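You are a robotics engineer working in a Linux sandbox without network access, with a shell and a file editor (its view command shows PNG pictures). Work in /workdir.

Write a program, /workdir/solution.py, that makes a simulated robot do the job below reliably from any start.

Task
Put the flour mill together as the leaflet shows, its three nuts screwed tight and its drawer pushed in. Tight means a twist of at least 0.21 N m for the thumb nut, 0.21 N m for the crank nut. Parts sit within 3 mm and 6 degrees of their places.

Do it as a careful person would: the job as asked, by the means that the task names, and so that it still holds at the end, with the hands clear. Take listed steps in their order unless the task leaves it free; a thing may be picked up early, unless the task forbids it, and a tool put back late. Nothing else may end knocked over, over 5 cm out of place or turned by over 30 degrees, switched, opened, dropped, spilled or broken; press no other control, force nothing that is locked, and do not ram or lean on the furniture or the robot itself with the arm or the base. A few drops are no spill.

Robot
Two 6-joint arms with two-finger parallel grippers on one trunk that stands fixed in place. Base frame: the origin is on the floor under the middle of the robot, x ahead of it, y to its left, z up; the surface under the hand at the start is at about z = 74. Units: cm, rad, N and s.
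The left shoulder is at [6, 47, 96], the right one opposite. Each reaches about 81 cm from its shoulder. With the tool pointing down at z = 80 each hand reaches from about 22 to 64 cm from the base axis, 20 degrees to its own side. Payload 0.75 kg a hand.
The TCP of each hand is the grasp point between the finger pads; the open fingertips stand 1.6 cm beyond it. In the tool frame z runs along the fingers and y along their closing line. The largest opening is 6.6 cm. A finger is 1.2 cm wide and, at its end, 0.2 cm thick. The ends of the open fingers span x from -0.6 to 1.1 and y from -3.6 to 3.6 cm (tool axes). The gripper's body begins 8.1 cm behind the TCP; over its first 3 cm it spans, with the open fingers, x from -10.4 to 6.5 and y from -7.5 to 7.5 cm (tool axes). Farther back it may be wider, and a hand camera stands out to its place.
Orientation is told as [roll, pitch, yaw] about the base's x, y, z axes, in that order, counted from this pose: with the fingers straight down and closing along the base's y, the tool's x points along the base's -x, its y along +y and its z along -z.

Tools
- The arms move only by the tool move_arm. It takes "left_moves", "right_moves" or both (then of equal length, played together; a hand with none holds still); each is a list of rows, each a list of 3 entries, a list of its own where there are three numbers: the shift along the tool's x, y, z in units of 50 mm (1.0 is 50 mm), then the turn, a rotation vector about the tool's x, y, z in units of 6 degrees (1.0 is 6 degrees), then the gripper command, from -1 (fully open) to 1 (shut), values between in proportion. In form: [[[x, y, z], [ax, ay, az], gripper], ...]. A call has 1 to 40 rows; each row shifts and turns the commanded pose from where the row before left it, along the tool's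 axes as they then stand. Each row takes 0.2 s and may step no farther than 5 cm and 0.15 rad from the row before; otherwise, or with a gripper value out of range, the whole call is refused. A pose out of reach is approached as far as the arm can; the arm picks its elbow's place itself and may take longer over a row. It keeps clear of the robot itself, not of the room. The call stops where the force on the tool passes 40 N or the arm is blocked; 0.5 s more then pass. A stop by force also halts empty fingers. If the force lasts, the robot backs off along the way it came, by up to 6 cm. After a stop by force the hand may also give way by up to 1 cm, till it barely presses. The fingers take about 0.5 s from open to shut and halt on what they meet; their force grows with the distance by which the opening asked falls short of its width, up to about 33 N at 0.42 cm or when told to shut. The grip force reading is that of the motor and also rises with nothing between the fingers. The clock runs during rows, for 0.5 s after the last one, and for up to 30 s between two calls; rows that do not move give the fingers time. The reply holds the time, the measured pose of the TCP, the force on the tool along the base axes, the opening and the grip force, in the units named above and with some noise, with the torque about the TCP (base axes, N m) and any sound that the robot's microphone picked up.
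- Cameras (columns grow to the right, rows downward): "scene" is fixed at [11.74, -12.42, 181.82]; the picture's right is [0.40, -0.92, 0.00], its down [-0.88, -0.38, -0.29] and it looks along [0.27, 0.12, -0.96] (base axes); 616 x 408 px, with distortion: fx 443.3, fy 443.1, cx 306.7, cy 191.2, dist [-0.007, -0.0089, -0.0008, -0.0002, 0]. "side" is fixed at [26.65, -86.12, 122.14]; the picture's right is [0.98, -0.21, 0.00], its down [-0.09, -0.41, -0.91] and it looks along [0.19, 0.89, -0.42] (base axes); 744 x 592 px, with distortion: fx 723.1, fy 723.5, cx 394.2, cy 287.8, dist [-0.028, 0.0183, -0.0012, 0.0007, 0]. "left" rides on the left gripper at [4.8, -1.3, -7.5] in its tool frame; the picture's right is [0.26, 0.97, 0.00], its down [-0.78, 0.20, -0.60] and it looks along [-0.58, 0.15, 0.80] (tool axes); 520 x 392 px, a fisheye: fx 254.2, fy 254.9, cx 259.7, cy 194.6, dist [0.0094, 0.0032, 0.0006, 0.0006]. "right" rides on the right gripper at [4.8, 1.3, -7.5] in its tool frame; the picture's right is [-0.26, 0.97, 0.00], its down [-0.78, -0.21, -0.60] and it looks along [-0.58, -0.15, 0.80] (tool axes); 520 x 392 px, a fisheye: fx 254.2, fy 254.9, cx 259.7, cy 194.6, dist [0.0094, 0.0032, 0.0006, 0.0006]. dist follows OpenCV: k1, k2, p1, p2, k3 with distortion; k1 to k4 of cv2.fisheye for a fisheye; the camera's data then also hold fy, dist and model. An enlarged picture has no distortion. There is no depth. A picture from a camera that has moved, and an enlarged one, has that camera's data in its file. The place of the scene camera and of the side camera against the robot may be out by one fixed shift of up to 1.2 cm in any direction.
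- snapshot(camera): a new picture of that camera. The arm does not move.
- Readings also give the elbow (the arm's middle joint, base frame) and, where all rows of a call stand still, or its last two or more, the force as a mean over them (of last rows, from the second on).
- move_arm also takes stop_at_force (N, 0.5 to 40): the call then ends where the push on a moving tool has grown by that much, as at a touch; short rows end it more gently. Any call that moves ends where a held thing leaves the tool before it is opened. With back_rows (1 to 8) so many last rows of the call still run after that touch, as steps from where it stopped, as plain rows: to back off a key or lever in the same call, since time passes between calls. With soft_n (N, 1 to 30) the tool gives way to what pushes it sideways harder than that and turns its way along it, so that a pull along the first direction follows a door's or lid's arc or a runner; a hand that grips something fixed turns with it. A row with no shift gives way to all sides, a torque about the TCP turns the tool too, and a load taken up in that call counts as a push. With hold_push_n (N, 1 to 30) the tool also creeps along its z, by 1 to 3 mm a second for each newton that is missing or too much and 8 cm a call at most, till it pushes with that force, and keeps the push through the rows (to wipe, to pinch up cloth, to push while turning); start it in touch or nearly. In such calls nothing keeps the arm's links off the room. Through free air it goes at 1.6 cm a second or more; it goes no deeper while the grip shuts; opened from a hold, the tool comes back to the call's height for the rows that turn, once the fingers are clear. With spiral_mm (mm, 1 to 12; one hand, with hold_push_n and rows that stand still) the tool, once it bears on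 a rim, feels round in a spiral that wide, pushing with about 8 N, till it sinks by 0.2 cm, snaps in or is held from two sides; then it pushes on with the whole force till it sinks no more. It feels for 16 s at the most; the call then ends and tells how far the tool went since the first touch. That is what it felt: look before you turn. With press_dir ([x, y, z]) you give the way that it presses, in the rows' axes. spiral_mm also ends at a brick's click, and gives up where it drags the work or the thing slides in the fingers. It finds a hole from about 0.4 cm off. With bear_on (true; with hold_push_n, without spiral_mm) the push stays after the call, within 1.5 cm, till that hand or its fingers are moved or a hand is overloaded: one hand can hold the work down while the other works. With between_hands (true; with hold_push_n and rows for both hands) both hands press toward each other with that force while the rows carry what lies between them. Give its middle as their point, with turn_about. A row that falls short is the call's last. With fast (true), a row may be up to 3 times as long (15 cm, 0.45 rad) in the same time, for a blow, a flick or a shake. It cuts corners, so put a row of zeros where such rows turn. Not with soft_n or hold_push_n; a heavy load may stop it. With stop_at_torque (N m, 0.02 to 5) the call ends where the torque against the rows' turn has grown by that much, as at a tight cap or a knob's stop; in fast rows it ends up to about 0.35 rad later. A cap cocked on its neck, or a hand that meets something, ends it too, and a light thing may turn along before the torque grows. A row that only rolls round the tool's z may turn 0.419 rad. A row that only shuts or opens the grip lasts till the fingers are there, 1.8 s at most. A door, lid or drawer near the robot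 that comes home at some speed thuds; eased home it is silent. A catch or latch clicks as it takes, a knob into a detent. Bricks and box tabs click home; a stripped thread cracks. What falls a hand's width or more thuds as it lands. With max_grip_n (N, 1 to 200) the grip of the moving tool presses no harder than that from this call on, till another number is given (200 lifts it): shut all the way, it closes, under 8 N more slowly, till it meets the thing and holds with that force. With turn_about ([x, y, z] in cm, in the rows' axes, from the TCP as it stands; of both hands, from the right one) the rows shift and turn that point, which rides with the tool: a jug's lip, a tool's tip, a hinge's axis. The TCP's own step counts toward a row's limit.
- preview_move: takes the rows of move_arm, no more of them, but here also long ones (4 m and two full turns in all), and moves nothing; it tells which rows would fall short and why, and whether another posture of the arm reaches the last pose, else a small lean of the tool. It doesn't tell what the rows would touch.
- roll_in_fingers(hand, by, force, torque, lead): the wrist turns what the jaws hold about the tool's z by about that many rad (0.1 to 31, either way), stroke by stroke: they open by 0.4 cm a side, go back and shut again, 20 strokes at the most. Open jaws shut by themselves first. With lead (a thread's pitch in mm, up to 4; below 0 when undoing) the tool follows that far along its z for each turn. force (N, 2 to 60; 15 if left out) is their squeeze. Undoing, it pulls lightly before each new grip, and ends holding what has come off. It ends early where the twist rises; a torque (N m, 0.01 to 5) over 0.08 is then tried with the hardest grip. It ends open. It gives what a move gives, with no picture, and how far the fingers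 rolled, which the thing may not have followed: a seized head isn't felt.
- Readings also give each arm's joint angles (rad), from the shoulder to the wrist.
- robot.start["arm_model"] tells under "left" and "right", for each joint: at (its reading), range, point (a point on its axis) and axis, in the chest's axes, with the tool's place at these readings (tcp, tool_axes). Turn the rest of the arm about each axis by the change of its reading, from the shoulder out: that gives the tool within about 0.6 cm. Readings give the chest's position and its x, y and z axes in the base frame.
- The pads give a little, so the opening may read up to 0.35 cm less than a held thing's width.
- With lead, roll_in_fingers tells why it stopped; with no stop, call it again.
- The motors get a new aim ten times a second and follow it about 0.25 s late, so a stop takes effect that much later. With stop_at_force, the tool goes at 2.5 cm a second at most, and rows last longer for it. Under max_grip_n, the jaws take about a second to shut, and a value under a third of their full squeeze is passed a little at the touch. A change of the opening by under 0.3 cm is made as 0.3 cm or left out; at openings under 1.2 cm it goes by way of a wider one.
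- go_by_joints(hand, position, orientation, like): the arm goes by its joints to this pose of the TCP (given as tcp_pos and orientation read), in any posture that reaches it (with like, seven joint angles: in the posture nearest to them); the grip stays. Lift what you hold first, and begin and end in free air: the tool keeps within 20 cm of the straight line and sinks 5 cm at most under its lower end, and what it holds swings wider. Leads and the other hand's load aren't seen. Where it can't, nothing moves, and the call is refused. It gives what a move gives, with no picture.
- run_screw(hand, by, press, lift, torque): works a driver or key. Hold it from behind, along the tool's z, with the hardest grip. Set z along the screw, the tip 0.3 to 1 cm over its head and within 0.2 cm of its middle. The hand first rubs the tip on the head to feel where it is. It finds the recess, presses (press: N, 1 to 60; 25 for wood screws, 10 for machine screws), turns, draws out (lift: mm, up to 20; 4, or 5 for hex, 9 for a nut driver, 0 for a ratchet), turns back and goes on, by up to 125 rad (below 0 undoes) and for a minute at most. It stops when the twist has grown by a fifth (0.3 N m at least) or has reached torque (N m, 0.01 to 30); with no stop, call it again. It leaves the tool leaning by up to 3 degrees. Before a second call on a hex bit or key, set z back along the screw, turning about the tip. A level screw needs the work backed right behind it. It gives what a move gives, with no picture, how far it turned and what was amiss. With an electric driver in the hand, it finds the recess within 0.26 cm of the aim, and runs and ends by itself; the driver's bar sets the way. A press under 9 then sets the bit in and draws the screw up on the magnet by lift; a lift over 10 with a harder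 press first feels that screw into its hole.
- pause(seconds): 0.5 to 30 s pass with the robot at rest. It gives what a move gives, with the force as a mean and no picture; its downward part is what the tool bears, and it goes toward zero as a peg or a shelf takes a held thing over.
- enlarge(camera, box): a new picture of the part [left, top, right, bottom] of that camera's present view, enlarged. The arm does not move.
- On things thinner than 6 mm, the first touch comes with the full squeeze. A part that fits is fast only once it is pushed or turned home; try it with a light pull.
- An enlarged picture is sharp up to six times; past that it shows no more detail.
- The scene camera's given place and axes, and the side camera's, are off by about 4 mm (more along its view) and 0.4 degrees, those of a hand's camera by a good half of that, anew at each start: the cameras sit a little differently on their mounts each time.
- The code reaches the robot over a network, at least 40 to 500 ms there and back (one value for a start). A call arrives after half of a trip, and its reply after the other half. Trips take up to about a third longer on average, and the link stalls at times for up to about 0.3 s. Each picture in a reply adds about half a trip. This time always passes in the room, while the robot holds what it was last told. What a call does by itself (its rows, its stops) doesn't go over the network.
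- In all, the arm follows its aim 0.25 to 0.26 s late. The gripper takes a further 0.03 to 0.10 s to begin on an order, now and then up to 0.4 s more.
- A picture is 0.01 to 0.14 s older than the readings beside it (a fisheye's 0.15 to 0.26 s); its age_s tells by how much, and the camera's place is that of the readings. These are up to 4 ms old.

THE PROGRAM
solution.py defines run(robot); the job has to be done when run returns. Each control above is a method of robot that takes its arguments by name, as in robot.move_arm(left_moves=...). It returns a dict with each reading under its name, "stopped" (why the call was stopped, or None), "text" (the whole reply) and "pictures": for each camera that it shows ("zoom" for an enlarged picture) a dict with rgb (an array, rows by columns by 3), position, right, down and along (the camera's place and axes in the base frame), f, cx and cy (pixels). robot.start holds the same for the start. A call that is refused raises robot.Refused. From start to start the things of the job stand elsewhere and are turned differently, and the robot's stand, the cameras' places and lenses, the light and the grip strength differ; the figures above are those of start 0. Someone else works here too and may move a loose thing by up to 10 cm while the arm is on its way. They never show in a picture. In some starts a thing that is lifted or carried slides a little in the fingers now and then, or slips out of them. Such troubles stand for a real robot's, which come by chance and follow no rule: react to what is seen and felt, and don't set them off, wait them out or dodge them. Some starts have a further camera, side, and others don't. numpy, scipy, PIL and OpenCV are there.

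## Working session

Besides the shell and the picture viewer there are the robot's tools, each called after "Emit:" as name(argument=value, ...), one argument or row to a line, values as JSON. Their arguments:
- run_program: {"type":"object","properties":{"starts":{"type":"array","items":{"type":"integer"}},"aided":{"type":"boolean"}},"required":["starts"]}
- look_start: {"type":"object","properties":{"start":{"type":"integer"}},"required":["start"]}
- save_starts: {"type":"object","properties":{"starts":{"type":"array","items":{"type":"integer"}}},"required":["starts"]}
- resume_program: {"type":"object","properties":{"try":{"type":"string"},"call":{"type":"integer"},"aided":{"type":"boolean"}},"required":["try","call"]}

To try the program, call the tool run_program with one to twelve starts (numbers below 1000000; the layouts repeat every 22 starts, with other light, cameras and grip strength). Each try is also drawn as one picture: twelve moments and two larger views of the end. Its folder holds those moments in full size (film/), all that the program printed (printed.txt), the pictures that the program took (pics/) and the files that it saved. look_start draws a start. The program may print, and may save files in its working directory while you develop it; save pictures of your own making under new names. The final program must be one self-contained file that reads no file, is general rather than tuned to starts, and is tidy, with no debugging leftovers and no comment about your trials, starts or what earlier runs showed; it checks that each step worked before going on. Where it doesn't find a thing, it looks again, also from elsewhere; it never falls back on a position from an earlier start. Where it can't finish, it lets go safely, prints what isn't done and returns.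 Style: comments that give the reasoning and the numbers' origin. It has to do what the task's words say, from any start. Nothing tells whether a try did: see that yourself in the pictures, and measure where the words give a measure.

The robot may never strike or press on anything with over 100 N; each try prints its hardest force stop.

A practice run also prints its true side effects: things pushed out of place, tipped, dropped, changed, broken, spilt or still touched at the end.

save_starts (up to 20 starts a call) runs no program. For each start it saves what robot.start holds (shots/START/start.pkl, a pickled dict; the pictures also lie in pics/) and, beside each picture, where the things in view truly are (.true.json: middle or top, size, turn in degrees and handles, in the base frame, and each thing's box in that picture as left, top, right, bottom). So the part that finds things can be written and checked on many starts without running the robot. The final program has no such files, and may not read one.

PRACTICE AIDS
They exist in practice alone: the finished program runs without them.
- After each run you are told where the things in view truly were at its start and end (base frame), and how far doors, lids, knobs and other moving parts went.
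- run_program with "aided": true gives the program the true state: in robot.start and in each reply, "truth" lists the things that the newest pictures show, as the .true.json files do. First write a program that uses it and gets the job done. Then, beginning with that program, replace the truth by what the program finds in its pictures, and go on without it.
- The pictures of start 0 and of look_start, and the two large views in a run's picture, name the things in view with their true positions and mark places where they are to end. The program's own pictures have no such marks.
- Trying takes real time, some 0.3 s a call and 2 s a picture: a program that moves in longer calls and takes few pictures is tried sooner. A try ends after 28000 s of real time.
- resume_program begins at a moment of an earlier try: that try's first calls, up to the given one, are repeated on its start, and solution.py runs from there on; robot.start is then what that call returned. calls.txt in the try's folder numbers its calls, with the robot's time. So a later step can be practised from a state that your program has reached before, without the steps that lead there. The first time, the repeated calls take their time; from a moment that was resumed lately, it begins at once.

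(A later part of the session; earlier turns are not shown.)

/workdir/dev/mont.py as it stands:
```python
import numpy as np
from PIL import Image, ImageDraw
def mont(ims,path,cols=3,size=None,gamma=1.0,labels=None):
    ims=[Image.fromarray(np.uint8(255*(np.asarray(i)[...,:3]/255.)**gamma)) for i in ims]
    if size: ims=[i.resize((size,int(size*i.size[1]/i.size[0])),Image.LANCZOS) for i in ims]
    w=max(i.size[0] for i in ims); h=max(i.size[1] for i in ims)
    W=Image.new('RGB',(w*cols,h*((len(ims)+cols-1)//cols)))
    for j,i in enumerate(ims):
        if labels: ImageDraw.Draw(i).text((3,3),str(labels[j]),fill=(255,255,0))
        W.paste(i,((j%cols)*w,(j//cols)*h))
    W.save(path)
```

```bash
cd /workdir && head -150 runs/056_start122/log.txt | cut -c1-170
```

```text
   fit 5 fingers   le f 449 sup 0.85 odd 1.5 n  177 d [-0.2  1.7 -1.7 -0.1 -0.1 -0.1] 0.04s
   fit 8 fingers   le f 767 sup 0.86 odd 0.5 n  298 d [-0.   0.  -0.  -0.  -0.1 -0. ] 0.03s
   fit 13 fingers   ri f 442 sup 0.84 odd 1.6 n  180 d [ 1.2  0.1 -2.6  0.2 -0.2 -0.2] 0.04s
   fit 16 fingers   ri f 742 sup 0.86 odd 0.6 n  298 d [-0.  -0.  -0.   0.  -0.1 -0. ] 0.03s
   fit 18 base      sc f1964 sup 0.73 odd 1.9 n  915 d [ 3.1 -6.3  2.8  0.2 -0.5  1.7] 0.07s
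    guess base [55.5   3.49 74.  ] 88 0 score 0.300 merit 0.73 colour 0.80 n 915
   fit 19 board     sc f1206 sup 0.74 odd 3.1 n  484 d [-8.   6.5  1.   0.1  0.9  5.6] 0.05s
    guess board [54.39 34.53 74.  ] 76 0 score 0.255 merit 0.74 colour 0.73 n 484
   fit 20 leaflet   sc f 991 sup 0.83 odd 2.2 n  802 d [-0.   3.9  6.2 -0.8  0.4 -0.6] 0.08s
    guess leaflet [ 72.29 -15.74  74.  ] -91 0 score 0.210 merit 0.83 colour 0.69 n 802
   fit 21 housing   sc f2657 sup 0.71 odd 1.8 n  701 d [ 3.  -0.8 -2.6 -0.8 -0.3 -0. ] 0.07s
    guess housing [ 44.29 -22.07  74.  ] 111 0 score 0.310 merit 0.71 colour 0.74 n 701
   fit 22 drawer    sc f2657 sup 0.67 odd 1.8 n 1105 d [ 3.2 -1.4 -8.1  0.3 -0.4  0.6] 0.09s
    guess drawer [ 51.41 -40.38  74.  ] 29 0 score 0.181 merit 0.67 colour 0.54 n 1105
   fit 23 drawer    sc f2654 sup 0.49 odd 1.4 n 1036 d [-2.8  1.1 -5.7 -0.   0.4  0.3] 0.07s
    guess drawer [ 50.32 -38.33  74.  ] -150 0 score 0.120 merit 0.49 colour 0.34 n 1036
   fit 24 crank     sc f2657 sup 0.64 odd 1.3 n  465 d [ 0.8 -5.3 -0.6 -0.  -0.1  2.6] 0.06s
    guess crank [47.87 -1.9  74.  ] 176 0 score 0.223 merit 0.64 colour 0.65 n 465
   fit 25 hopper    sc f2654 sup 0.72 odd 0.6 n  889 d [-0.3  2.3 -0.1 -0.  -0.2 -0. ] 0.06s
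    guess hopper [ 57.4  -23.91  74.  ] 0 0 score 0.370 merit 0.72 colour 0.61 n 889
   fit 26 bridge    sc f2647 sup 0.75 odd 1.2 n  576 d [ 4.   1.1  0.6  0.4  0.2 -0.1] 0.06s
    guess bridge [47.35 38.4  76.69] -98 0 score 0.240 merit 0.75 colour 0.52 n 576
   fit 27 burr      sc f2647 sup 0.68 odd 1.1 n  284 d [-1.   0.5  0.5  0.5 -0.2 -0. ] 0.05s
    guess burr [53.2  29.39 76.  ] -98 0 score 0.207 merit 0.68 colour 0.65 n 284
   fit 28 crank nut sc f2654 sup 0.68 odd 0.7 n   97 d [ 0.1  1.2 -3.9  0.   0.1  0. ] 0.04s
    guess crank nut [45.93 26.1  76.01] -98 0 score 0.164 merit 0.68 colour 0.45 n 97
   fit 29 spindle   sc f2647 sup 0.62 odd 1.5 n  205 d [-4.1 -0.5 -5.6  0.3  0.1 -1. ] 0.03s
    guess spindle [60.3  25.69 74.41] -98 0 score 0.127 merit 0.62 colour 0.80 n 205
   fit 30 spacer    sc f2641 sup 0.54 odd 1.1 n  117 d [-2.   0.7 -4.1  0.3 -0.2  1. ] 0.03s
    guess spacer [61.88 35.65 75.99] -98 0 score 0.148 merit 0.54 colour 0.60 n 117
   fit 31 spacer    sc f2637 sup 0.60 odd 1.3 n  128 d [-3.   0.6 -5.7  0.2 -0.2 -0.3] 0.03s
    guess spacer [62.68 41.61 75.99] -98 0 score 0.102 merit 0.60 colour 0.60 n 128
   fit 32 bushing   sc f2641 sup 0.59 odd 0.6 n  269 d [ 0.5  1.9  2.4  0.  -0.  -0.2] 0.04s
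    guess bushing [55.11 42.9  75.99] -98 0 score 0.321 merit 0.59 colour 0.39 n 269
   fit 33 bushing   sc f2644 sup 0.58 odd 0.5 n  270 d [ 1.8 -0.1  2.   0.  -0.   0.1] 0.04s
    guess bushing [54.46 37.06 75.99] -98 0 score 0.289 merit 0.58 colour 0.40 n 270
   fit 34 thumb nut sc f2654 sup 0.69 odd 0.8 n  251 d [ 1.6  0.9 -3.4  0.1  0.2 -0. ] 0.04s
    guess thumb nut [41.97 14.29 74.  ] 0 0 score 0.370 merit 0.69 colour 0.46 n 251
   fit 35 thumb nut sc f2657 sup 0.68 odd 1.0 n  251 d [ 1.3  4.  -3.1  0.   0.1 -0.6] 0.04s
    guess thumb nut [40.22  3.38 74.  ] 0 0 score 0.318 merit 0.68 colour 0.44 n 251
   fit 36 thumb nut sc f2657 sup 0.68 odd 0.8 n  254 d [ 2.1  2.1 -3.   0.   0.1  0.1] 0.03s
    guess thumb nut [40.14  3.57 74.  ] 0 0 score 0.370 merit 0.68 colour 0.42 n 254
  front 36.0 fence -46.7 -53.23175108936996
   fit 39 base      si f2488 sup 0.73 odd 1.8 n  960 d [ 2.5  4.3 12.5  0.1 -0.2  0.2] 0.09s
   fit 40 board     si f3381 sup 0.72 odd 3.5 n  435 d [-3.8  0.9  1.3 -0.1 -0.3 -0. ] 0.16s
    redness 1.0 nan nan
   fit 45 board     le f 254 sup 0.64 odd 1.6 n  136 d [28.5 -3.9 12.2  0.  -4.2 -1.8] 0.05s
   fit 45 base      le f 254 sup 0.59 odd 3.7 n  635 d [-1.8  0.9 -3.5  0.7 -0.8 -0.1] 0.07s
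   fit 45 base      le f 254 sup 0.64 odd 1.7 n  630 d [-3.  -0.4 -5.4  0.3 -0.7  0.2] 0.05s
   fit 45 spindle   le f 254 sup 0.48 odd 1.1 n  137 d [ 0.7  0.3 -0.1 -0.3  0.   0. ] 0.02s
   fit 45 housing   le f 254 sup 0.51 odd 1.2 n   82 d [ 0.7  1.8  1.5  0.1  0.  -0.1] 0.02s
   fit 45 bridge    le f 254 sup 0.67 odd 3.0 n  110 d [ 1.3 -2.3  0.5  0.1  0.2  0.2] 0.01s
   fit 45 crank     le f 254 sup 0.50 odd 2.8 n  179 d [ 0.3  0.6  1.1  0.  -0.2  0. ] 0.02s
   fit 45 crank     le f 254 sup 0.55 odd 0.7 n  177 d [ 0.7  1.9 -0.   0.   0.   0.2] 0.02s
   fit 45 spacer    le f 254 sup 0.42 odd 0.5 n   68 d [-0.1 -0.1  0.1  0.   0.   0. ] 0.01s
   fit 45 spacer    le f 254 sup 0.43 odd 0.4 n   40 d [-0.  -0.1  0.1  0.   0.   0. ] 0.01s
   fit 45 burr      le f 254 sup 0.61 odd 0.4 n  101 d [-0.  -0.1 -0.2 -0.  -0.   0.1] 0.01s
   fit 45 crank nut le f 254 sup 0.81 odd 0.5 n   40 d [ 0.  -0.1 -0.2  0.   0.   0. ] 0.01s
   fit 45 bushing   le f 254 sup 0.44 odd 0.2 n   73 d [-0.  -0.1 -0.  -0.   0.   0. ] 0.01s
   fit 45 bushing   le f 254 sup 0.53 odd 0.4 n   86 d [-0.  -0.1 -0.2 -0.  -0.   0. ] 0.01s
   fit 45 thumb nut le f 254 sup 0.65 odd 1.7 n   95 d [-0.3 -0.4  0.6  0.   0.1  0. ] 0.01s
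   fit 45 thumb nut le f 254 sup 0.70 odd 0.5 n   95 d [-0.7 -1.1  0.1  0.   0.   0.4] 0.01s
   fit 45 thumb nut le f 254 sup 0.59 odd 1.3 n   92 d [-0.2 -0.2  0.6 -0.   0.1  0. ] 0.01s
   fit 45 thumb nut le f 254 sup 0.65 odd 0.5 n   93 d [-0.5 -1.5 -0.   0.  -0.   0.3] 0.01s
    redness 1.0 -0.04918033 0.32564783
   fit 51 leaflet   ri f 254 sup 0.57 odd 3.6 n  214 d [-12.5  10.7 -27.9   0.    1.6   0.2] 0.06s
   fit 51 base      ri f 254 sup 0.24 odd 6.0 n  579 d [-4.4 12.3  4.8  0.8 -1.1  1.9] 0.07s
   fit 51 housing   ri f 254 sup 0.10 odd 1.5 n  236 d [ 0.7  2.3  3.4  0.5 -0.3  0.1] 0.02s
   fit 51 housing   ri f 254 sup 0.46 odd 5.9 n  225 d [15.3 13.6 10.4  1.6 -0.6  1.6] 0.02s
   fit 51 drawer    ri f 254 sup 0.50 odd 2.5 n  246 d [-1.4  2.3  4.1 -0.6  0.3 -0.5] 0.02s
   fit 51 crank     ri f 254 sup 0.13 odd 0.7 n  173 d [ 0.3  0.2 -0.2 -0.   0.1  0.3] 0.02s
   fit 51 crank     ri f 254 sup 0.22 odd 2.5 n  170 d [-3.3 -5.9  0.6  0.  -0.1 -4.8] 0.02s
   fit 51 hopper    ri f 254 sup 0.37 odd 1.3 n  303 d [-0.4  0.6  0.8 -0.1 -0.1 -0.1] 0.02s
   fit 51 thumb nut ri f 254 sup 0.09 odd 0.3 n   82 d [-0.3  0.1  0.4  0.   0.  -0. ] 0.01s
   fit 51 thumb nut ri f 254 sup 0.21 odd 2.3 n   82 d [ 4.9 -4.9 -1.2 -0.1 -0.1 -0.5] 0.01s
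   fit 52 base      ri f 716 sup 0.14 odd 4.5 n  960 d [ 0.7 -0.9  3.   0.6 -0.4  0.2] 0.11s
   fit 52 base      ri f 716 sup 0.27 odd 4.3 n  957 d [ 3.4 10.7 -1.4 -0.5  0.2  1.2] 0.08s
!! the base is not where it was call 52 clock 106.1
kit: the base is not where it was; trying again
   fit 55 board     sc f1266 sup 0.66 odd 1.8 n  501 d [-0.3 -0.1 -0.3 -0.   0.1 -0. ] 0.06s
   fit 56 leaflet   sc f1008 sup 0.78 odd 2.5 n  812 d [-0.2 -0.6  0.4 -0.2 -0.   0. ] 0.04s
   fit 57 housing   sc f2657 sup 0.12 odd 3.5 n  718 d [-0.7 -1.3 -0.2 -0.1  0.   0.9] 0.07s
   fit 57 housing   sc f2657 sup 0.71 odd 4.0 n  703 d [-7.6 -9.1 -0.1 -0.1 -0.  -2.3] 0.05s
   fit 58 drawer    sc f2654 sup 0.64 odd 1.3 n 1109 d [-0.2 -0.2 -0.6  0.1 -0.   0. ] 0.04s
   fit 59 crank     sc f2657 sup 0.63 odd 3.3 n  467 d [-0.3 -1.4 -0.   0.  -0.1 -0.1] 0.07s
   fit 60 hopper    sc f2654 sup 0.72 odd 0.2 n  886 d [ 0.  0.  0. -0. -0. -0.] 0.06s
   fit 61 bridge    sc f2647 sup 0.75 odd 0.4 n  574 d [ 0.   0.   0.2  0.   0.  -0. ] 0.04s
   fit 62 burr      sc f2647 sup 0.67 odd 0.4 n  284 d [ 0.  0. -0.  0. -0.  0.] 0.02s
   fit 63 crank nut sc f2651 sup 0.68 odd 0.4 n   97 d [-0.   0.  -0.1  0.   0.   0.1] 0.02s
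   fit 64 spindle   sc f2647 sup 0.55 odd 0.9 n  226 d [-0.1  0.  -0.1  0.   0.   0. ] 0.02s
   fit 65 spacer    sc f2641 sup 0.50 odd 1.0 n  143 d [ 0.1  0.1 -0.1  0.  -0.1  0. ] 0.02s
   fit 66 spacer    sc f2637 sup 0.51 odd 0.7 n  151 d [ 0.   0.  -0.2  0.  -0.1  0. ] 0.02s
   fit 67 bushing   sc f2641 sup 0.60 odd 0.3 n  267 d [ 0.   0.   0.1  0.   0.  -0. ] 0.02s
   fit 68 bushing   sc f2644 sup 0.59 odd 0.2 n  269 d [-0.   0.   0.1  0.   0.   0. ] 0.03s
   fit 69 thumb nut sc f2657 sup 0.70 odd 0.7 n  252 d [ 0.1  0.  -0.   0.   0.   0. ] 0.02s
   fit 70 thumb nut sc f2657 sup 0.68 odd 1.8 n  253 d [0.4 0.6 0.  0.  0.  0.3] 0.05s
   fit 72 base      sc f1942 sup 0.71 odd 1.8 n  916 d [ 6.  -5.8 -0.8 -0.2 -0.2  1.6] 0.08s
    guess base [56.56  2.46 74.  ] 88 0 score 0.301 merit 0.71 colour 0.78 n 916
   fit 73 base      sc f1824 sup 0.29 odd 2.4 n  872 d [10.3  4.2 -2.2  0.  -0.3 -3.2] 0.08s
    guess base [57.73  5.19 74.  ] 4 0 score 0.231 merit 0.29 colour 0.58 n 872
   fit 74 base      sc f2228 sup 0.72 odd 4.2 n  913 d [  3.6  10.2  -1.2  -0.1  -0.2 -14.5] 0.08s
    guess base [58.23  2.95 74.  ] 104 0 score 0.192 merit 0.70 colour 0.79 n 913
   fit 75 base      sc f1805 sup 0.30 odd 2.2 n  870 d [-3.8 -7.  -3.9 -0.5  0.2  3.6] 0.07s
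    guess base [58.35  5.   74.  ] 176 0 score 0.183 merit 0.30 colour 0.57 n 870
   fit 76 base      si f2489 sup 0.71 odd 1.6 n  963 d [ 0.3  0.1  0.   0.1  0.1 -0. ] 0.08s
   fit 77 board     si f3381 sup 0.72 odd 1.3 n  430 d [-1.   0.2  0.3  0.  -0.  -0. ] 0.07s
    redness 1.0 nan nan
   fit 82 board     le f 254 sup 0.66 odd 2.3 n  154 d [ 1.4 -0.7 -1.7  0.   0.1 -0.1] 0.07s
   fit 82 base      le f 254 sup 0.58 odd 2.8 n  622 d [-1.   1.1  0.7 -0.  -0.1 -0.1] 0.04s
   fit 82 spindle   le f 254 sup 0.49 odd 0.5 n  138 d [ 0.1  0.1 -0.1 -0.   0.   0.1] 0.01s
   fit 82 housing   le f 254 sup 0.57 odd 0.7 n   31 d [-0.2 -0.1  0.3  0.   0.   0. ] 0.01s
   fit 82 bridge    le f 254 sup 0.70 odd 1.8 n  139 d [ 0.3 -0.6 -0.4  0.1  0.   0.1] 0.01s
   fit 82 crank     le f 254 sup 0.51 odd 1.1 n  174 d [ 0.   0.2  0.4  0.  -0.1  0. ] 0.02s
   fit 82 spacer    le f 254 sup 0.44 odd 0.2 n   67 d [-0.  -0.  -0.1  0.   0.   0. ] 0.01s
   fit 82 spacer    le f 254 sup 0.49 odd 0.2 n   63 d [-0. -0. -0.  0.  0.  0.] 0.01s
   fit 82 burr      le f 254 sup 0.59 odd 0.4 n  101 d [ 0.   0.  -0.2  0.  -0.   0. ] 0.01s
   fit 82 crank nut le f 254 sup 0.81 odd 0.3 n   41 d [ 0.   0.  -0.1  0.   0.   0. ] 0.01s
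   fit 82 bushing   le f 254 sup 0.46 odd 0.2 n   71 d [-0.   0.  -0.1  0.  -0.   0. ] 0.01s
   fit 82 bushing   le f 254 sup 0.51 odd 0.4 n   86 d [-0.   0.  -0.2  0.  -0.   0. ] 0.01s
   fit 82 thumb nut le f 254 sup 0.68 odd 0.6 n   95 d [-0.1 -0.1  0.1  0.   0.  -0. ] 0.01s
   fit 82 thumb nut le f 254 sup 0.63 odd 0.5 n   94 d [-0.1 -0.1  0.1  0.   0.  -0.3] 0.01s
    redness 1.0 -0.04587156 0.32735088
   fit 88 leaflet   ri f 254 sup 0.53 odd 1.1 n  240 d [ 1.6  0.7 -0.   0.1 -0.1 -0.1] 0.05s
   fit 88 base      ri f 254 sup 0.19 odd 2.5 n  594 d [ 1.2 -1.3  0.8  0.2 -0.1 -0.2] 0.03s
   fit 88 housing   ri f 254 sup 0.11 odd 1.9 n  230 d [ 0.1  0.9 -0.  -0.1  0.1  0.1] 0.02s
   fit 88 housing   ri f 254 sup 0.51 odd 4.3 n  186 d [ 6.2 10.4  3.   0.4 -0.1  2.3] 0.02s
   fit 88 drawer    ri f 254 sup 0.49 odd 2.0 n  223 d [-0.7  1.7  0.4 -0.1 -0.  -0.3] 0.01s
   fit 88 drawer    ri f 254 sup 0.56 odd 1.3 n  202 d [-2.8  2.   0.5 -0.1 -0.   2.1] 0.02s
   fit 88 crank     ri f 254 sup 0.14 odd 2.2 n  182 d [-0.5 -1.6  1.  -0.1 -0.1 -0.2] 0.02s
   fit 88 crank     ri f 254 sup 0.29 odd 3.8 n  180 d [  1.6 -11.3   0.9  -0.1  -0.1   1.7] 0.02s
   fit 88 hopper    ri f 254 sup 0.38 odd 1.2 n  309 d [-0.5  0.7  0.4 -0.  -0.  -0.1] 0.02s
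   fit 88 thumb nut ri f 254 sup 0.08 odd 0.9 n   85 d [ 0.6 -0.1 -0.9 -0.1 -0.1 -0.1] 0.01s
   fit 88 thumb nut ri f 254 sup 0.17 odd 2.9 n   86 d [ 3.2 -7.9 -1.  -0.1 -0.1  0.2] 0.01s
   fit 89 base      ri f 684 sup 0.16 odd 3.5 n  960 d [ 0.6  0.   2.6  0.3 -0.4 -0.1] 0.11s
   fit 89 base      ri f 684 sup 0.28 odd 3.3 n  925 d [16.1 15.8  2.4  0.4 -0.4  5.8] 0.09s
!! the base is not where it was call 89 clock 148.3
kit: the base is not where it was; trying again
   fit 92 board     sc f1266 sup 0.64 odd 1.2 n  501 d [-0.1  0.  -0.1  0.   0.  -0. ] 0.06s
   fit 92 board     sc f1266 sup 0.68 odd 0.7 n  501 d [-0.7  0.  -0.2  0.   0.  -0. ] 0.05s
   fit 93 leaflet   sc f1008 sup 0.79 odd 1.8 n  812 d [-0.1 -0.3  0.2 -0.1 -0.   0. ] 0.04s
   fit 94 housing   sc f2657 sup 0.15 odd 2.2 n  712 d [-0.4 -0.8 -0.2  0.  -0.  -0.2] 0.08s
   fit 94 housing   sc f2657 sup 0.71 odd 3.4 n  703 d [-4.4 -8.9 -0.1 -0.1 -0.  -2.4] 0.05s
   fit 95 drawer    sc f2654 sup 0.63 odd 7.1 n 1109 d [ 2.1 -1.4 -0.8  0.  -0.  -1.9] 0.09s
   fit 96 crank     sc f2657 sup 0.63 odd 0.5 n  468 d [-0. -0. -0. -0. -0.  0.] 0.04s
   fit 97 hopper    sc f2654 sup 0.72 odd 0.1 n  886 d [ 0.  0.  0. -0. -0. -0.] 0.07s
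   fit 98 bridge    sc f2647 sup 0.75 odd 0.4 n  574 d [ 0.   0.   0.1  0.   0.  -0. ] 0.03s
   fit 99 burr      sc f2647 sup 0.68 odd 0.4 n  284 d [ 0.  0.  0.  0. -0.  0.] 0.02s
   fit 100 crank nut sc f2651 sup 0.69 odd 0.3 n   98 d [-0.   0.  -0.1  0.   0.  -0.1] 0.02s
   fit 101 spindle   sc f2647 sup 0.55 odd 0.6 n  225 d [-0.   0.  -0.1  0.   0.  -0. ] 0.03s
   fit 102 spacer    sc f2641 sup 0.49 odd 0.5 n  142 d [ 0.1  0.  -0.1  0.  -0.   0. ] 0.02s
```

```bash
cd /workdir && cat src/81_find.py
```

```text
# ---------------------------------------------------------------------------
# Finding things: their outlines and colours are slid over a picture, and the
# best guesses are checked in enlargements
# ---------------------------------------------------------------------------

KIT = ["base", "board", "leaflet", "housing", "drawer", "crank", "hopper", "bridge", "burr", "crank nut",
       "spindle", "spacer", "spacer", "bushing", "bushing", "thumb nut", "thumb nut"]
# The board's pegs, holes and battens, as the places of the parts' feet in its axes.
BOARD_TOP = 2.0
SLOTS = {"bushing": [(-3, 0, BOARD_TOP), (-9, 0, BOARD_TOP)], "spacer": [(-3, 7.5, BOARD_TOP), (-9, 7.5, BOARD_TOP)],
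         "burr": [(4.5, -0.5, BOARD_TOP)], "crank nut": [(9, -7, BOARD_TOP)], "spindle": [(7, 7, 0.4)],
         "bridge": [(-3, -7.5, 2.7)]}
# Colours against the table's, as logarithms: brightness, red over green, green over blue; and their spread.
BARE = (0, 0, 0), (0.3, 0.1, 0.12)
BLACK = (-0.9, -0.05, -0.08), (0.4, 0.15, 0.2)
STEEL = (-0.3, 0.05, 0.05), (0.6, 0.25, 0.3)      # it mirrors what is around it
WOOD = (-0.15, 0.2, 0.33), (0.35, 0.12, 0.17)
BRASS = (-0.1, 0.12, 0.8), (0.6, 0.17, 0.35)
# A second colour is that of a knob.
COLOURS = {"base": [BLACK], "housing": [BLACK], "bridge": [BLACK], "crank nut": [BLACK], "board": [WOOD],
           "burr": [STEEL], "spindle": [STEEL], "spacer": [STEEL], "thumb nut": [BRASS],
           "drawer": [((-0.55, 0.28, 0.35), (0.5, 0.17, 0.2)), BRASS], "crank": [((-0.6, 0.8, 0), (0.6, 0.35, 0.2)), WOOD],
           "hopper": [((-0.8, 1.1, 0.1), (0.7, 0.45, 0.3))], "bushing": [((0.35, -0.02, 0), (0.3, 0.12, 0.17))],
           "leaflet": [((0.4, -0.03, -0.05), (0.3, 0.12, 0.2))]}
AREA = (24, 78), (-70, 56)      # x and y: what the arms can reach of the table, and the leaflet behind it
GUESSED = sigmas((0.5, 0.5, 0.6), (0.5, 0.5, 4))


def spots(xs, ys, spacing):
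    xs, ys = (np.linspace(low, high, math.ceil((high - low) / spacing) + 1) for low, high in (xs, ys))
    return np.array(block(xs, ys, (TABLE,)))


def colours_at(picture, points):
    """The colours at those of the points in the room that are in the picture."""
    seen = apply(inverse(picture.camera.pose), points)
    pixels = picture.project(seen)
    x, y = np.round(pixels[picture.holds(pixels) & (seen[:, 2] > 0)]).astype(int).T
    return picture.rgb[y, x].astype(np.float32)


def table_colour(picture):
    """Most of the area near the robot is bare table, whatever the light."""
    return np.median(colours_at(picture, spots((34, 56), (-45, 20), 1.0)), 0)


def likeness(rgb, white, colour):
    red, green, blue = np.moveaxis(np.log((rgb + 6.0) / (white + 6.0)), -1, 0)
    off = (np.stack([(red + green + blue) / 3, red - green, green - blue], -1) - colour[0]) / colour[1]
    return np.exp(-0.5 * np.square(off).sum(-1)).astype(np.float32)


def coats(thing, seen, most):
    """For each of its colours, points on the thing's visible faces; `seen` is its pose in the camera's axes."""
    cloud = thing.cloud
    on_knob = {"crank": cloud[:, 2] > 2.2, "drawer": cloud[:, 1] < -4.8}.get(thing.kind, np.zeros(len(cloud), bool))
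    groups = [points[::len(points) // most + 1] for points in (cloud[~on_knob], cloud[on_knob]) if len(points)]
    triangles = apply(seen, thing.mesh.triangles)
    return [points[~hidden(apply(seen, points), triangles, 0.25)] for points in groups]


def blend(body, knob=None):
    """A thing is only as likely as both of its colours are."""
    return body if knob is None else body ** 0.7 * (knob + 0.02) ** 0.3


def ring_around(pixels, pad, count=30):
    corners = pixels[ConvexHull(pixels, qhull_options="QJ").vertices]
    sides = np.roll(corners, -1, 0) - corners
    length = np.linalg.norm(sides, axis=1)
    marks = (np.arange(count) + 0.5) * length.sum() / count
    k = np.searchsorted(np.cumsum(length), marks)
    along = unit(sides[k])
    return corners[k] + (marks - (np.cumsum(length) - length)[k])[:, None] * along + pad * along[:, ::-1] * (1, -1)


class Search:
    """Looking for things in what one camera sees from where it is now."""

    def __init__(self, world, name):
        self.world, self.name = world, name
        self.whole = world.shoot(name)
        self.white = table_colour(self.whole)

    def ground(self, place):
        """The height of what is under a place: the table or the board."""
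        on_board = any(board.known and (np.abs(apply(inverse(board.pose), place)[:2]) < (12.5, 11)).all()
                       for board in self.world.all("board"))
        return TABLE + BOARD_TOP * on_board

    def is_taken(self, thing, T):
        """Whether a known thing fills this place."""
        points = apply(T, thing.cloud[::3])
        for other in self.world.things:
            if other.known and other.kind != "board" and norm(other.pose[:3, 3] - T[:3, 3]) < 30:
                apart = cKDTree(apply(other.pose, other.cloud)).query(points, distance_upper_bound=1)[0]
                if np.mean(apart < 0.5) > 0.25:
                    return True
        return False

    def slid(self, picture, colours, thing, T, reach):
        """The best score within `reach` cm of a pose, and the pose that has it."""
        eye = picture.camera.pose
        seen, shrink = inverse(eye) @ T, picture.width // colours[0].shape[1]
        middle = apply(seen, thing.mesh.middle)
        scale = picture.f / norm(middle)
        points, directions = outline(picture, thing.mesh, seen, None, max(2.0, 0.12 * scale * thing.mesh.radius), 100)
        if len(points) < 12:
            return 0.0, T
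        edges, steps = slide_scores(picture, *in_picture(picture, seen, points, directions), reach * scale, shrink)

        def share(layer, pixels):
            return slide([layer] * len(pixels), pixels, reach * scale, shrink)[0] if len(pixels) else 0.3
        inside = blend(*[share(layer, picture.project(apply(seen, points)))
                         for layer, points in zip(colours, coats(thing, seen, 70))])
        outside = share(colours[0], ring_around(picture.project(apply(seen, points)), 0.4 * scale + 2 * shrink))
        scores = (edges + 0.05) * (inside + 0.05) * (1 - 0.7 * outside)
        row, column = np.unravel_index(scores.argmax(), scores.shape)
        ray = eye[:3, :3] @ picture.ray(picture.project(middle) + steps[[column, row]])
        before = apply(eye, middle)
        return float(scores.max()), shifted(T, eye[:3, 3] + ray * (before[2] - eye[2, 3]) / min(ray[2], -0.05) - before)

    def colour_layers(self, picture, thing):
        """Where the picture has the thing's colours, other than on known things.

        It is shrunk so that a pixel is a twentieth of the thing's radius.
        """
        scale = picture.f / (picture.camera.pose[2, 3] - TABLE)
        shrink = int(np.clip(scale * thing.mesh.radius / 20, 1, 4))
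        size = picture.width // shrink, picture.height // shrink
        small, free = cv2.resize(picture.rgb, size, interpolation=cv2.INTER_AREA), np.ones(size[::-1], np.uint8)
        for other in self.world.things:
            if other.known and other.kind != "board":
                corners = apply(other.seen_from(picture.camera)[0], other.mesh.triangles)
                for triangle in picture.project(corners[corners[:, :, 2].min(1) > 2]) / shrink:
                    cv2.fillConvexPoly(free, np.round(np.clip(triangle, -9999, 9999)).astype(np.int32), 0)
        return [free * likeness(small, self.white, colour) for colour in COLOURS[thing.kind]]

    def in_slots(self, thing):
        colours = self.colour_layers(self.whole, thing)
        return [self.slid(self.whole, colours, thing, spun(board.pose, turn) @ pose(slot), 0.4)
                for board in self.world.all("board") if board.known
                for slot in SLOTS.get(thing.kind, ()) for turn in turns(2)]

    def anywhere(self, picture, thing, area=AREA):
        """Guesses from tiles so small that the thing looks alike all over each."""
        colours, mesh, eye = self.colour_layers(picture, thing), thing.mesh, picture.camera.pose
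        tile = (eye[2, 3] - TABLE) / 10 + mesh.radius / 4
        poses = attitudes(thing, max(0.6 / mesh.radius, 0.07), toppled=thing.fell)
        if thing.kind == "leaflet":      # it faces the robot
            poses = [T for T in poses if abs(yaw_of(T) + math.pi / 2) < 20 * DEG]
        guesses = []
        for spot in spots(*area, tile):
            spot[2] = self.ground(spot)
            around = spot + mesh.middle * UP + spots((-tile, tile), (-tile, tile), 0.4) * (1, 1, 0)
            if likeness(colours_at(picture, around), self.white, COLOURS[thing.kind][0]).sum() < 2 * mesh.radius:
                continue
            for T in poses:
                score, T = self.slid(picture, colours, thing, shifted(T, spot), 0.7 * tile)
                middle = apply(T, mesh.middle)
                rise = self.ground(middle) - spot[2]
                guesses.append((score, shifted(T, rise * (eye[:3, 3] - middle) / (eye[2, 3] - middle[2]))))
        return [guess for guess in guesses if self.may_be_at(thing, guess[1][:3, 3])]

    def may_be_at(self, thing, place):
        """The leaflet stands behind the base, and a board to the right of the base belongs to another kit."""
        world, base = self.world, self.world.base
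        if world.table is not None:      # a part may have been moved by 10 cm, but not over the front edge
            return world.on_table(place[None, :2], 14) and place[0] > world.table.min_bound[0] - 6
        ahead, to_left, _ = place - base.pose[:3, 3]
        return {"leaflet": base.known and ahead > 8, "board": base.known and to_left > 0}.get(thing.kind, True)

    def check(self, thing, guesses, most=5):
        """Enlarge the best guesses; True if the thing is at one of them."""
        world, found, tried = self.world, [], []
        doubt = GUESSED + sigmas(0, (4, 4, 0)) * thing.fell
        for score, T in sorted(guesses, key=lambda guess: -guess[0])[:300]:
            if len(tried) == most or found and (found[0][0] > 0.9 + 0.2 * thing.fell or score < 0.6 * tried[0][0]):
                break
            if any(is_alike(thing, T, other) for _, other in tried) or self.is_taken(thing, T):
                continue
            tried.append((score, T))
            thing.reset(None, T, doubt)
            picture = world.close_up(self.name, thing, border=1.5)
            match = picture and fit(picture, thing.mesh, thing.seen_from(picture.camera)[0], thing.wander(doubt),
                                    world.screens(picture.camera, thing))
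            if match:
                there = T @ twist(match.twist)
                faces = zip(coats(thing, inverse(picture.camera.pose) @ there, 600), COLOURS[thing.kind])
                colour = blend(*[np.append(likeness(colours_at(picture, apply(there, points)), self.white, colour), 0.3).mean()
                                 for points, colour in faces])
                note('    guess', thing.kind, T[:3, 3], round(yaw_of(T) / DEG), round(lean_of(T) / DEG), 'score %.3f merit %.2f colour %.2f n %d' % (score, merit(match), colour, match.count))
                worth = merit(match) + 0.4 * colour      # under 0.4 where there is no such thing
                worth -= 0.25 * any(is_alike(thing, there, other) for other in thing.not_at) + 0.04 * is_toppled(T)
                if worth > 0.47 and merit(match) > 0.3 and colour > 0.15:
                    found = sorted(found + [(worth, T, picture, match)], key=lambda hit: -hit[0])
        if found:
            _, T, picture, match = found[0]
            # The guess came from the same camera, so only the height is known beforehand.
            height = 0.01 if T[2, 3] < TABLE + 0.1 else 0.05
            thing.reset(None, T, sigmas(0, (0, 0, 1 if KINDS[thing.kind].fold == ROUND else 20)))
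            thing.loosen(sigmas((10, 10, height), 0.1) + sigmas(0.1, (3, 3, 15 * is_toppled(T))) * thing.fell)
            world.accept(picture, thing, match)
            thing.known = True
        return thing.known

    def run(self):
        """First in the whole picture, then in enlargements of one stretch of the table after another."""
        world = self.world
        for thing in world.missing():
            if not self.check(thing, self.in_slots(thing), 1):
                self.check(thing, self.anywhere(self.whole, thing), 5 + 5 * thing.fell)
        if world.missing() and not self.whole.camera.arm:
            pictures = [world.shoot(self.name, spots((x - 13, x + 13), (y - 13, y + 13), 6.5))
                        for x, y, _ in spots((34, 54), (-58, 44), 21)]
            for thing in world.missing():
                self.check(thing, [guess for picture in pictures if picture for guess in self.anywhere(picture, thing)])


def is_alike(thing, A, B):
    """Whether two poses are one guess."""
    turn = max(abs(wrap(yaw_of(inverse(A) @ B), 2 * math.pi / KINDS[thing.kind].fold)), lean_of(inverse(A) @ B))
    return norm(apply(A, thing.mesh.middle) - apply(B, thing.mesh.middle)) < 1.5 and turn < 15 * DEG


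def lookout(arm, target):
    """A pose well above everything, from which the hand's camera looks toward a place on the table."""
    way = (target - arm.shoulder) * (1, 1, 0)
    place = arm.shoulder + unit(way) * np.clip(norm(way) - 16, 25, 50)
    return pose((*place[:2], 101), tool_axes(math.atan2(way[1], way[0]), 8 * DEG))


def look_closer(world, thing):
    """From afar a small part that has fallen looks much the same either way up; a hand's camera tells."""
    place, views = apply(thing.pose, thing.mesh.middle), []
    for arm in world.arms:
        space = Space(world, arm, (world.other(arm),))
        for heading, tilt in itertools.product(turns(12), (35, 20)):
            T = backed(pose(place, tool_axes(heading, tilt * DEG)), 7 + thing.mesh.radius)
            views.append((ease(space, [T], WIDEST), tilt / 100, arm, T))
    views = [view for view in views if view[0] is not None]
    if views:
        _, _, arm, T = max(views, key=lambda view: view[0] + view[1])
        park(world, world.other(arm))
        arm.grip(WIDEST)
        travel(world, arm, T)
        thing.known, before = False, thing.pose
        survey(world, arm)
        search, area = Search(world, arm.side), [(v - 1, v + 1) for v in place[:2]]
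        guesses = search.anywhere(world.close_up(arm.side, thing, border=2.5), thing, area)
        if not search.check(thing, [(max([0] + [score for score, _ in guesses]), before)] + guesses, 12):
            thing.not_at.append(before)
            raise Trouble(f"the {thing.kind} is not where it seemed to be")
        note('  closer', thing.kind, thing.pose[:3, 3], round(yaw_of(thing.pose) / DEG), round(lean_of(thing.pose) / DEG))


def faces_front(world, picture):
    """From above the base's ends look alike; but its back is all wood, and its front has wood at the sides only.

    Returns up to 1 where the near end looks as it should, down to -1 where it does not, and 0 in doubt.
    """
    base = world.base
    seen = base.seen_from(picture.camera)[0]
    side = math.copysign(1, inverse(seen)[1, 3])
    screens = np.concatenate([world.screens(picture.camera, base), apply(seen, base.mesh.triangles)])

    def redness(xs):
        points = np.array(block(xs, (5.3 * side,), (1.7, 2.0, 2.3, 2.6, 2.9)))
        red, _, blue = colours_at(picture, apply(base.pose, points[~hidden(apply(seen, points), screens)])).T
        return np.median((red - blue) / (red + blue + 20)) if len(red) > 8 else np.nan
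    middle, sides = redness((-1.2, -0.6, 0, 0.6, 1.2)), redness((-6, -5, -4, 4, 5, 6))
    note('    redness', side, middle, sides)
    return float(side * np.clip(3 * (middle / sides - 0.6), -1, 1)) if sides > 0.12 and np.isfinite(middle) else 0.0


def get_bearings(world):
    """Let each hand see the base from afar, which takes out most of its arm's error before it goes near anything."""
    base = world.base
    park(world, *world.arms)
    if "side" in world.cameras:     # this camera's error, too, has to be known before it can find anything
        for thing in [base, *world.all("board")]:
            world.look("side", thing)
    votes = [faces_front(world, world.close_up("scene", base)), 0.3 * base.pose[0, 1]]   # in doubt it faces the robot
    for arm in world.arms:
        park(world, world.other(arm))
        arm.grip(WIDEST)
        travel(world, arm, lookout(arm, base.pose[:3, 3]))
        picture, seen = survey(world, arm, 48)
        if not seen.get(base):
            confirm(world, arm, base)
        votes.append(faces_front(world, picture))
    if sum(votes) < 0:
        base.relabel(math.pi)


def first_run(marks, flags, default):
    """The first mark from which on three flags are set."""
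    return next((mark for k, mark in enumerate(marks) if sum(flags[k:k + 3]) == 3), default)


def mark_out(world):
    """Find the table's front edge, and the other kit to the right of ours, which also stands on a wooden board."""
    points = np.concatenate([apply(thing.pose, thing.cloud) for thing in world.things if thing.kind != "leaflet"])[:, :2]
    park(world, *world.arms)
    picture, rows = world.shoot("scene"), np.arange(22, 45, 0.5)
    white = table_colour(picture)
    bare = [(likeness(colours_at(picture, spots((x, x), (-25, 20), 0.5)), white, BARE) > 0.3).sum() > 50 for x in rows]
    front = first_run(rows, bare, 45)
    picture, rows = survey(world, world.arms[1], 48)[0], points[:, 1].min() - np.arange(0.5, 25, 0.5)
    white = table_colour(picture)
    wood = [(likeness(colours_at(picture, spots((30, 66), (y, y), 0.5) + BOARD_TOP * UP), white, WOOD) > 0.15).sum() > 16
            for y in rows]
    note('  front', front, 'fence', round(rows[0], 1), first_run(rows, wood, None))
    fence_off(world, points, front, first_run(rows, wood, rows[0] - 4))


def fence_off(world, kit, front, edge):
    """What stands on the other board is up to 11 cm high, and begins 3 cm behind its edge."""
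    world.table = ConvexHull(np.concatenate([kit, [(front + 3.5, -25), (front + 3.5, 20)]]))
    xs = np.arange(26, 70.0)
    world.fence = np.array(block(xs, edge - np.arange(3.0), TABLE + np.arange(3.0))
                           + block(xs, edge - np.array([2.5, 4, 6, 9]), TABLE + np.arange(12.0)))


def find_on_mill(world, thing):
    """A part that has been put on has most likely only turned, or moved with the mill."""
    local = thing.local
    for name in ("side", "scene"):
        if name in world.cameras:
            picture = world.close_up(name, world.base, border=CRANK_ARM)
            world.see(picture, world.base, PUSHED)
            for turn in sorted(map(wrap, turns(18 if thing.kind == "crank" else 1)), key=abs):
                thing.reset(world.base, spun(local, turn), sigmas(0.1, (1, 1, 10)))
                thing.known = bool(world.see(picture, thing, SLID[1:]))
                if thing.known:
                    return
    thing.hang_on(None)
    thing.fell = True


def find_all(world):
    """Find whatever is not known: from the fixed cameras, and then with the hands' cameras from above."""
    if not world.things:
        world.base = [world.add(kind, KINDS[kind].mesh()) for kind in KIT][0]
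    if not world.missing():
        return
    facing = yaw_of(world.base.pose)
    park(world, *world.arms)
    for thing in world.things:     # one thing that has been moved may not be the only one
        if thing.known and thing.parent is None and world.look("scene", thing, PUSHED[:1]) is False:
            thing.known = False
        elif not thing.known and thing.parent is world.base:
            find_on_mill(world, thing)
    sought = world.missing()
    for name in ("scene", "side"):
        if world.missing() and name in world.cameras:
            Search(world, name).run()
    toppled = [thing for thing in world.missing() if thing in world.loose() and not thing.fell]
    for thing in toppled:     # something may have knocked it over
        thing.fell = world.table is not None
    if any(thing.fell for thing in toppled):
        Search(world, "scene").run()
    for y in (0, -25, 25, -50, 45):
        arm = world.arms[y < 0]
        if world.missing():
            park(world, world.other(arm))
            travel(world, arm, lookout(arm, np.array((44.0, y, TABLE))))
            survey(world, arm, 48)
            Search(world, arm.side).run()
    for thing in world.missing():
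        if thing.kind not in ("board", "leaflet"):     # the job can be done without these
            raise Trouble(f"the {thing.kind} is nowhere to be seen")
        world.things.remove(thing)
    if world.table is None:
        mark_out(world)
    elif abs(wrap(yaw_of(world.base.pose) - facing)) > math.pi / 2:
        world.base.relabel(math.pi)
    for thing in sought:
        if thing.fell and (thing.mesh.radius < 3 or is_toppled(thing.pose)):
            look_closer(world, thing)
```

```bash
cd /workdir && ls runs/056_start122/pics | head -50 | tr '\n' ' '; cat dev/ovm.py; python3 dev/ovm.py 056_start122 45 51 52 88
```

```text
000_left.json 000_left.png 000_right.json 000_right.png 000_scene.json 000_scene.png 000_side.json 000_side.png 006_zoom.json 006_zoom.png 009_zoom.json 009_zoom.png 016_zoom.json 016_zoom.png 019_zoom.json 019_zoom.png 020_scene.json 020_scene.png 021_zoom.json 021_zoom.png 023_zoom.json 023_zoom.png 025_zoom.json 025_zoom.png 026_zoom.json 026_zoom.png 028_zoom.json 028_zoom.png 030_zoom.json 030_zoom.png 031_zoom.json 031_zoom.png 033_zoom.json 033_zoom.png 034_zoom.json 034_zoom.png 035_zoom.json 035_zoom.png 036_zoom.json 036_zoom.png 037_zoom.json 037_zoom.png 038_zoom.json 038_zoom.png 039_zoom.json 039_zoom.png 040_zoom.json 040_zoom.png 041_zoom.json 041_zoom.png import sys,glob; sys.path.insert(0,'/workdir/dev')
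from mont import *
run=sys.argv[1]; ids=sys.argv[2:]
fs=sorted(glob.glob(f'/workdir/runs/{run}/ov/*.jpg'))
num=lambda f:int(f[-8:-4])
if len(ids)==1 and '-' in ids[0]:
    a,b=map(int,ids[0].split('-')); fs=[f for f in fs if a<=num(f)<=b]
else: fs=[min(fs,key=lambda f:abs(num(f)-int(i))) for i in ids]
cols=2 if len(fs)<=4 else 3 if len(fs)<=9 else 4 if len(fs)<=16 else 5
def sq(f):
    im=Image.open(f); s=(1400//cols)/max(im.size); return im.resize((int(im.size[0]*s),int(im.size[1]*s)),Image.LANCZOS)
mont([sq(f) for f in fs[:25]],'/workdir/pics/m.png',cols)
```

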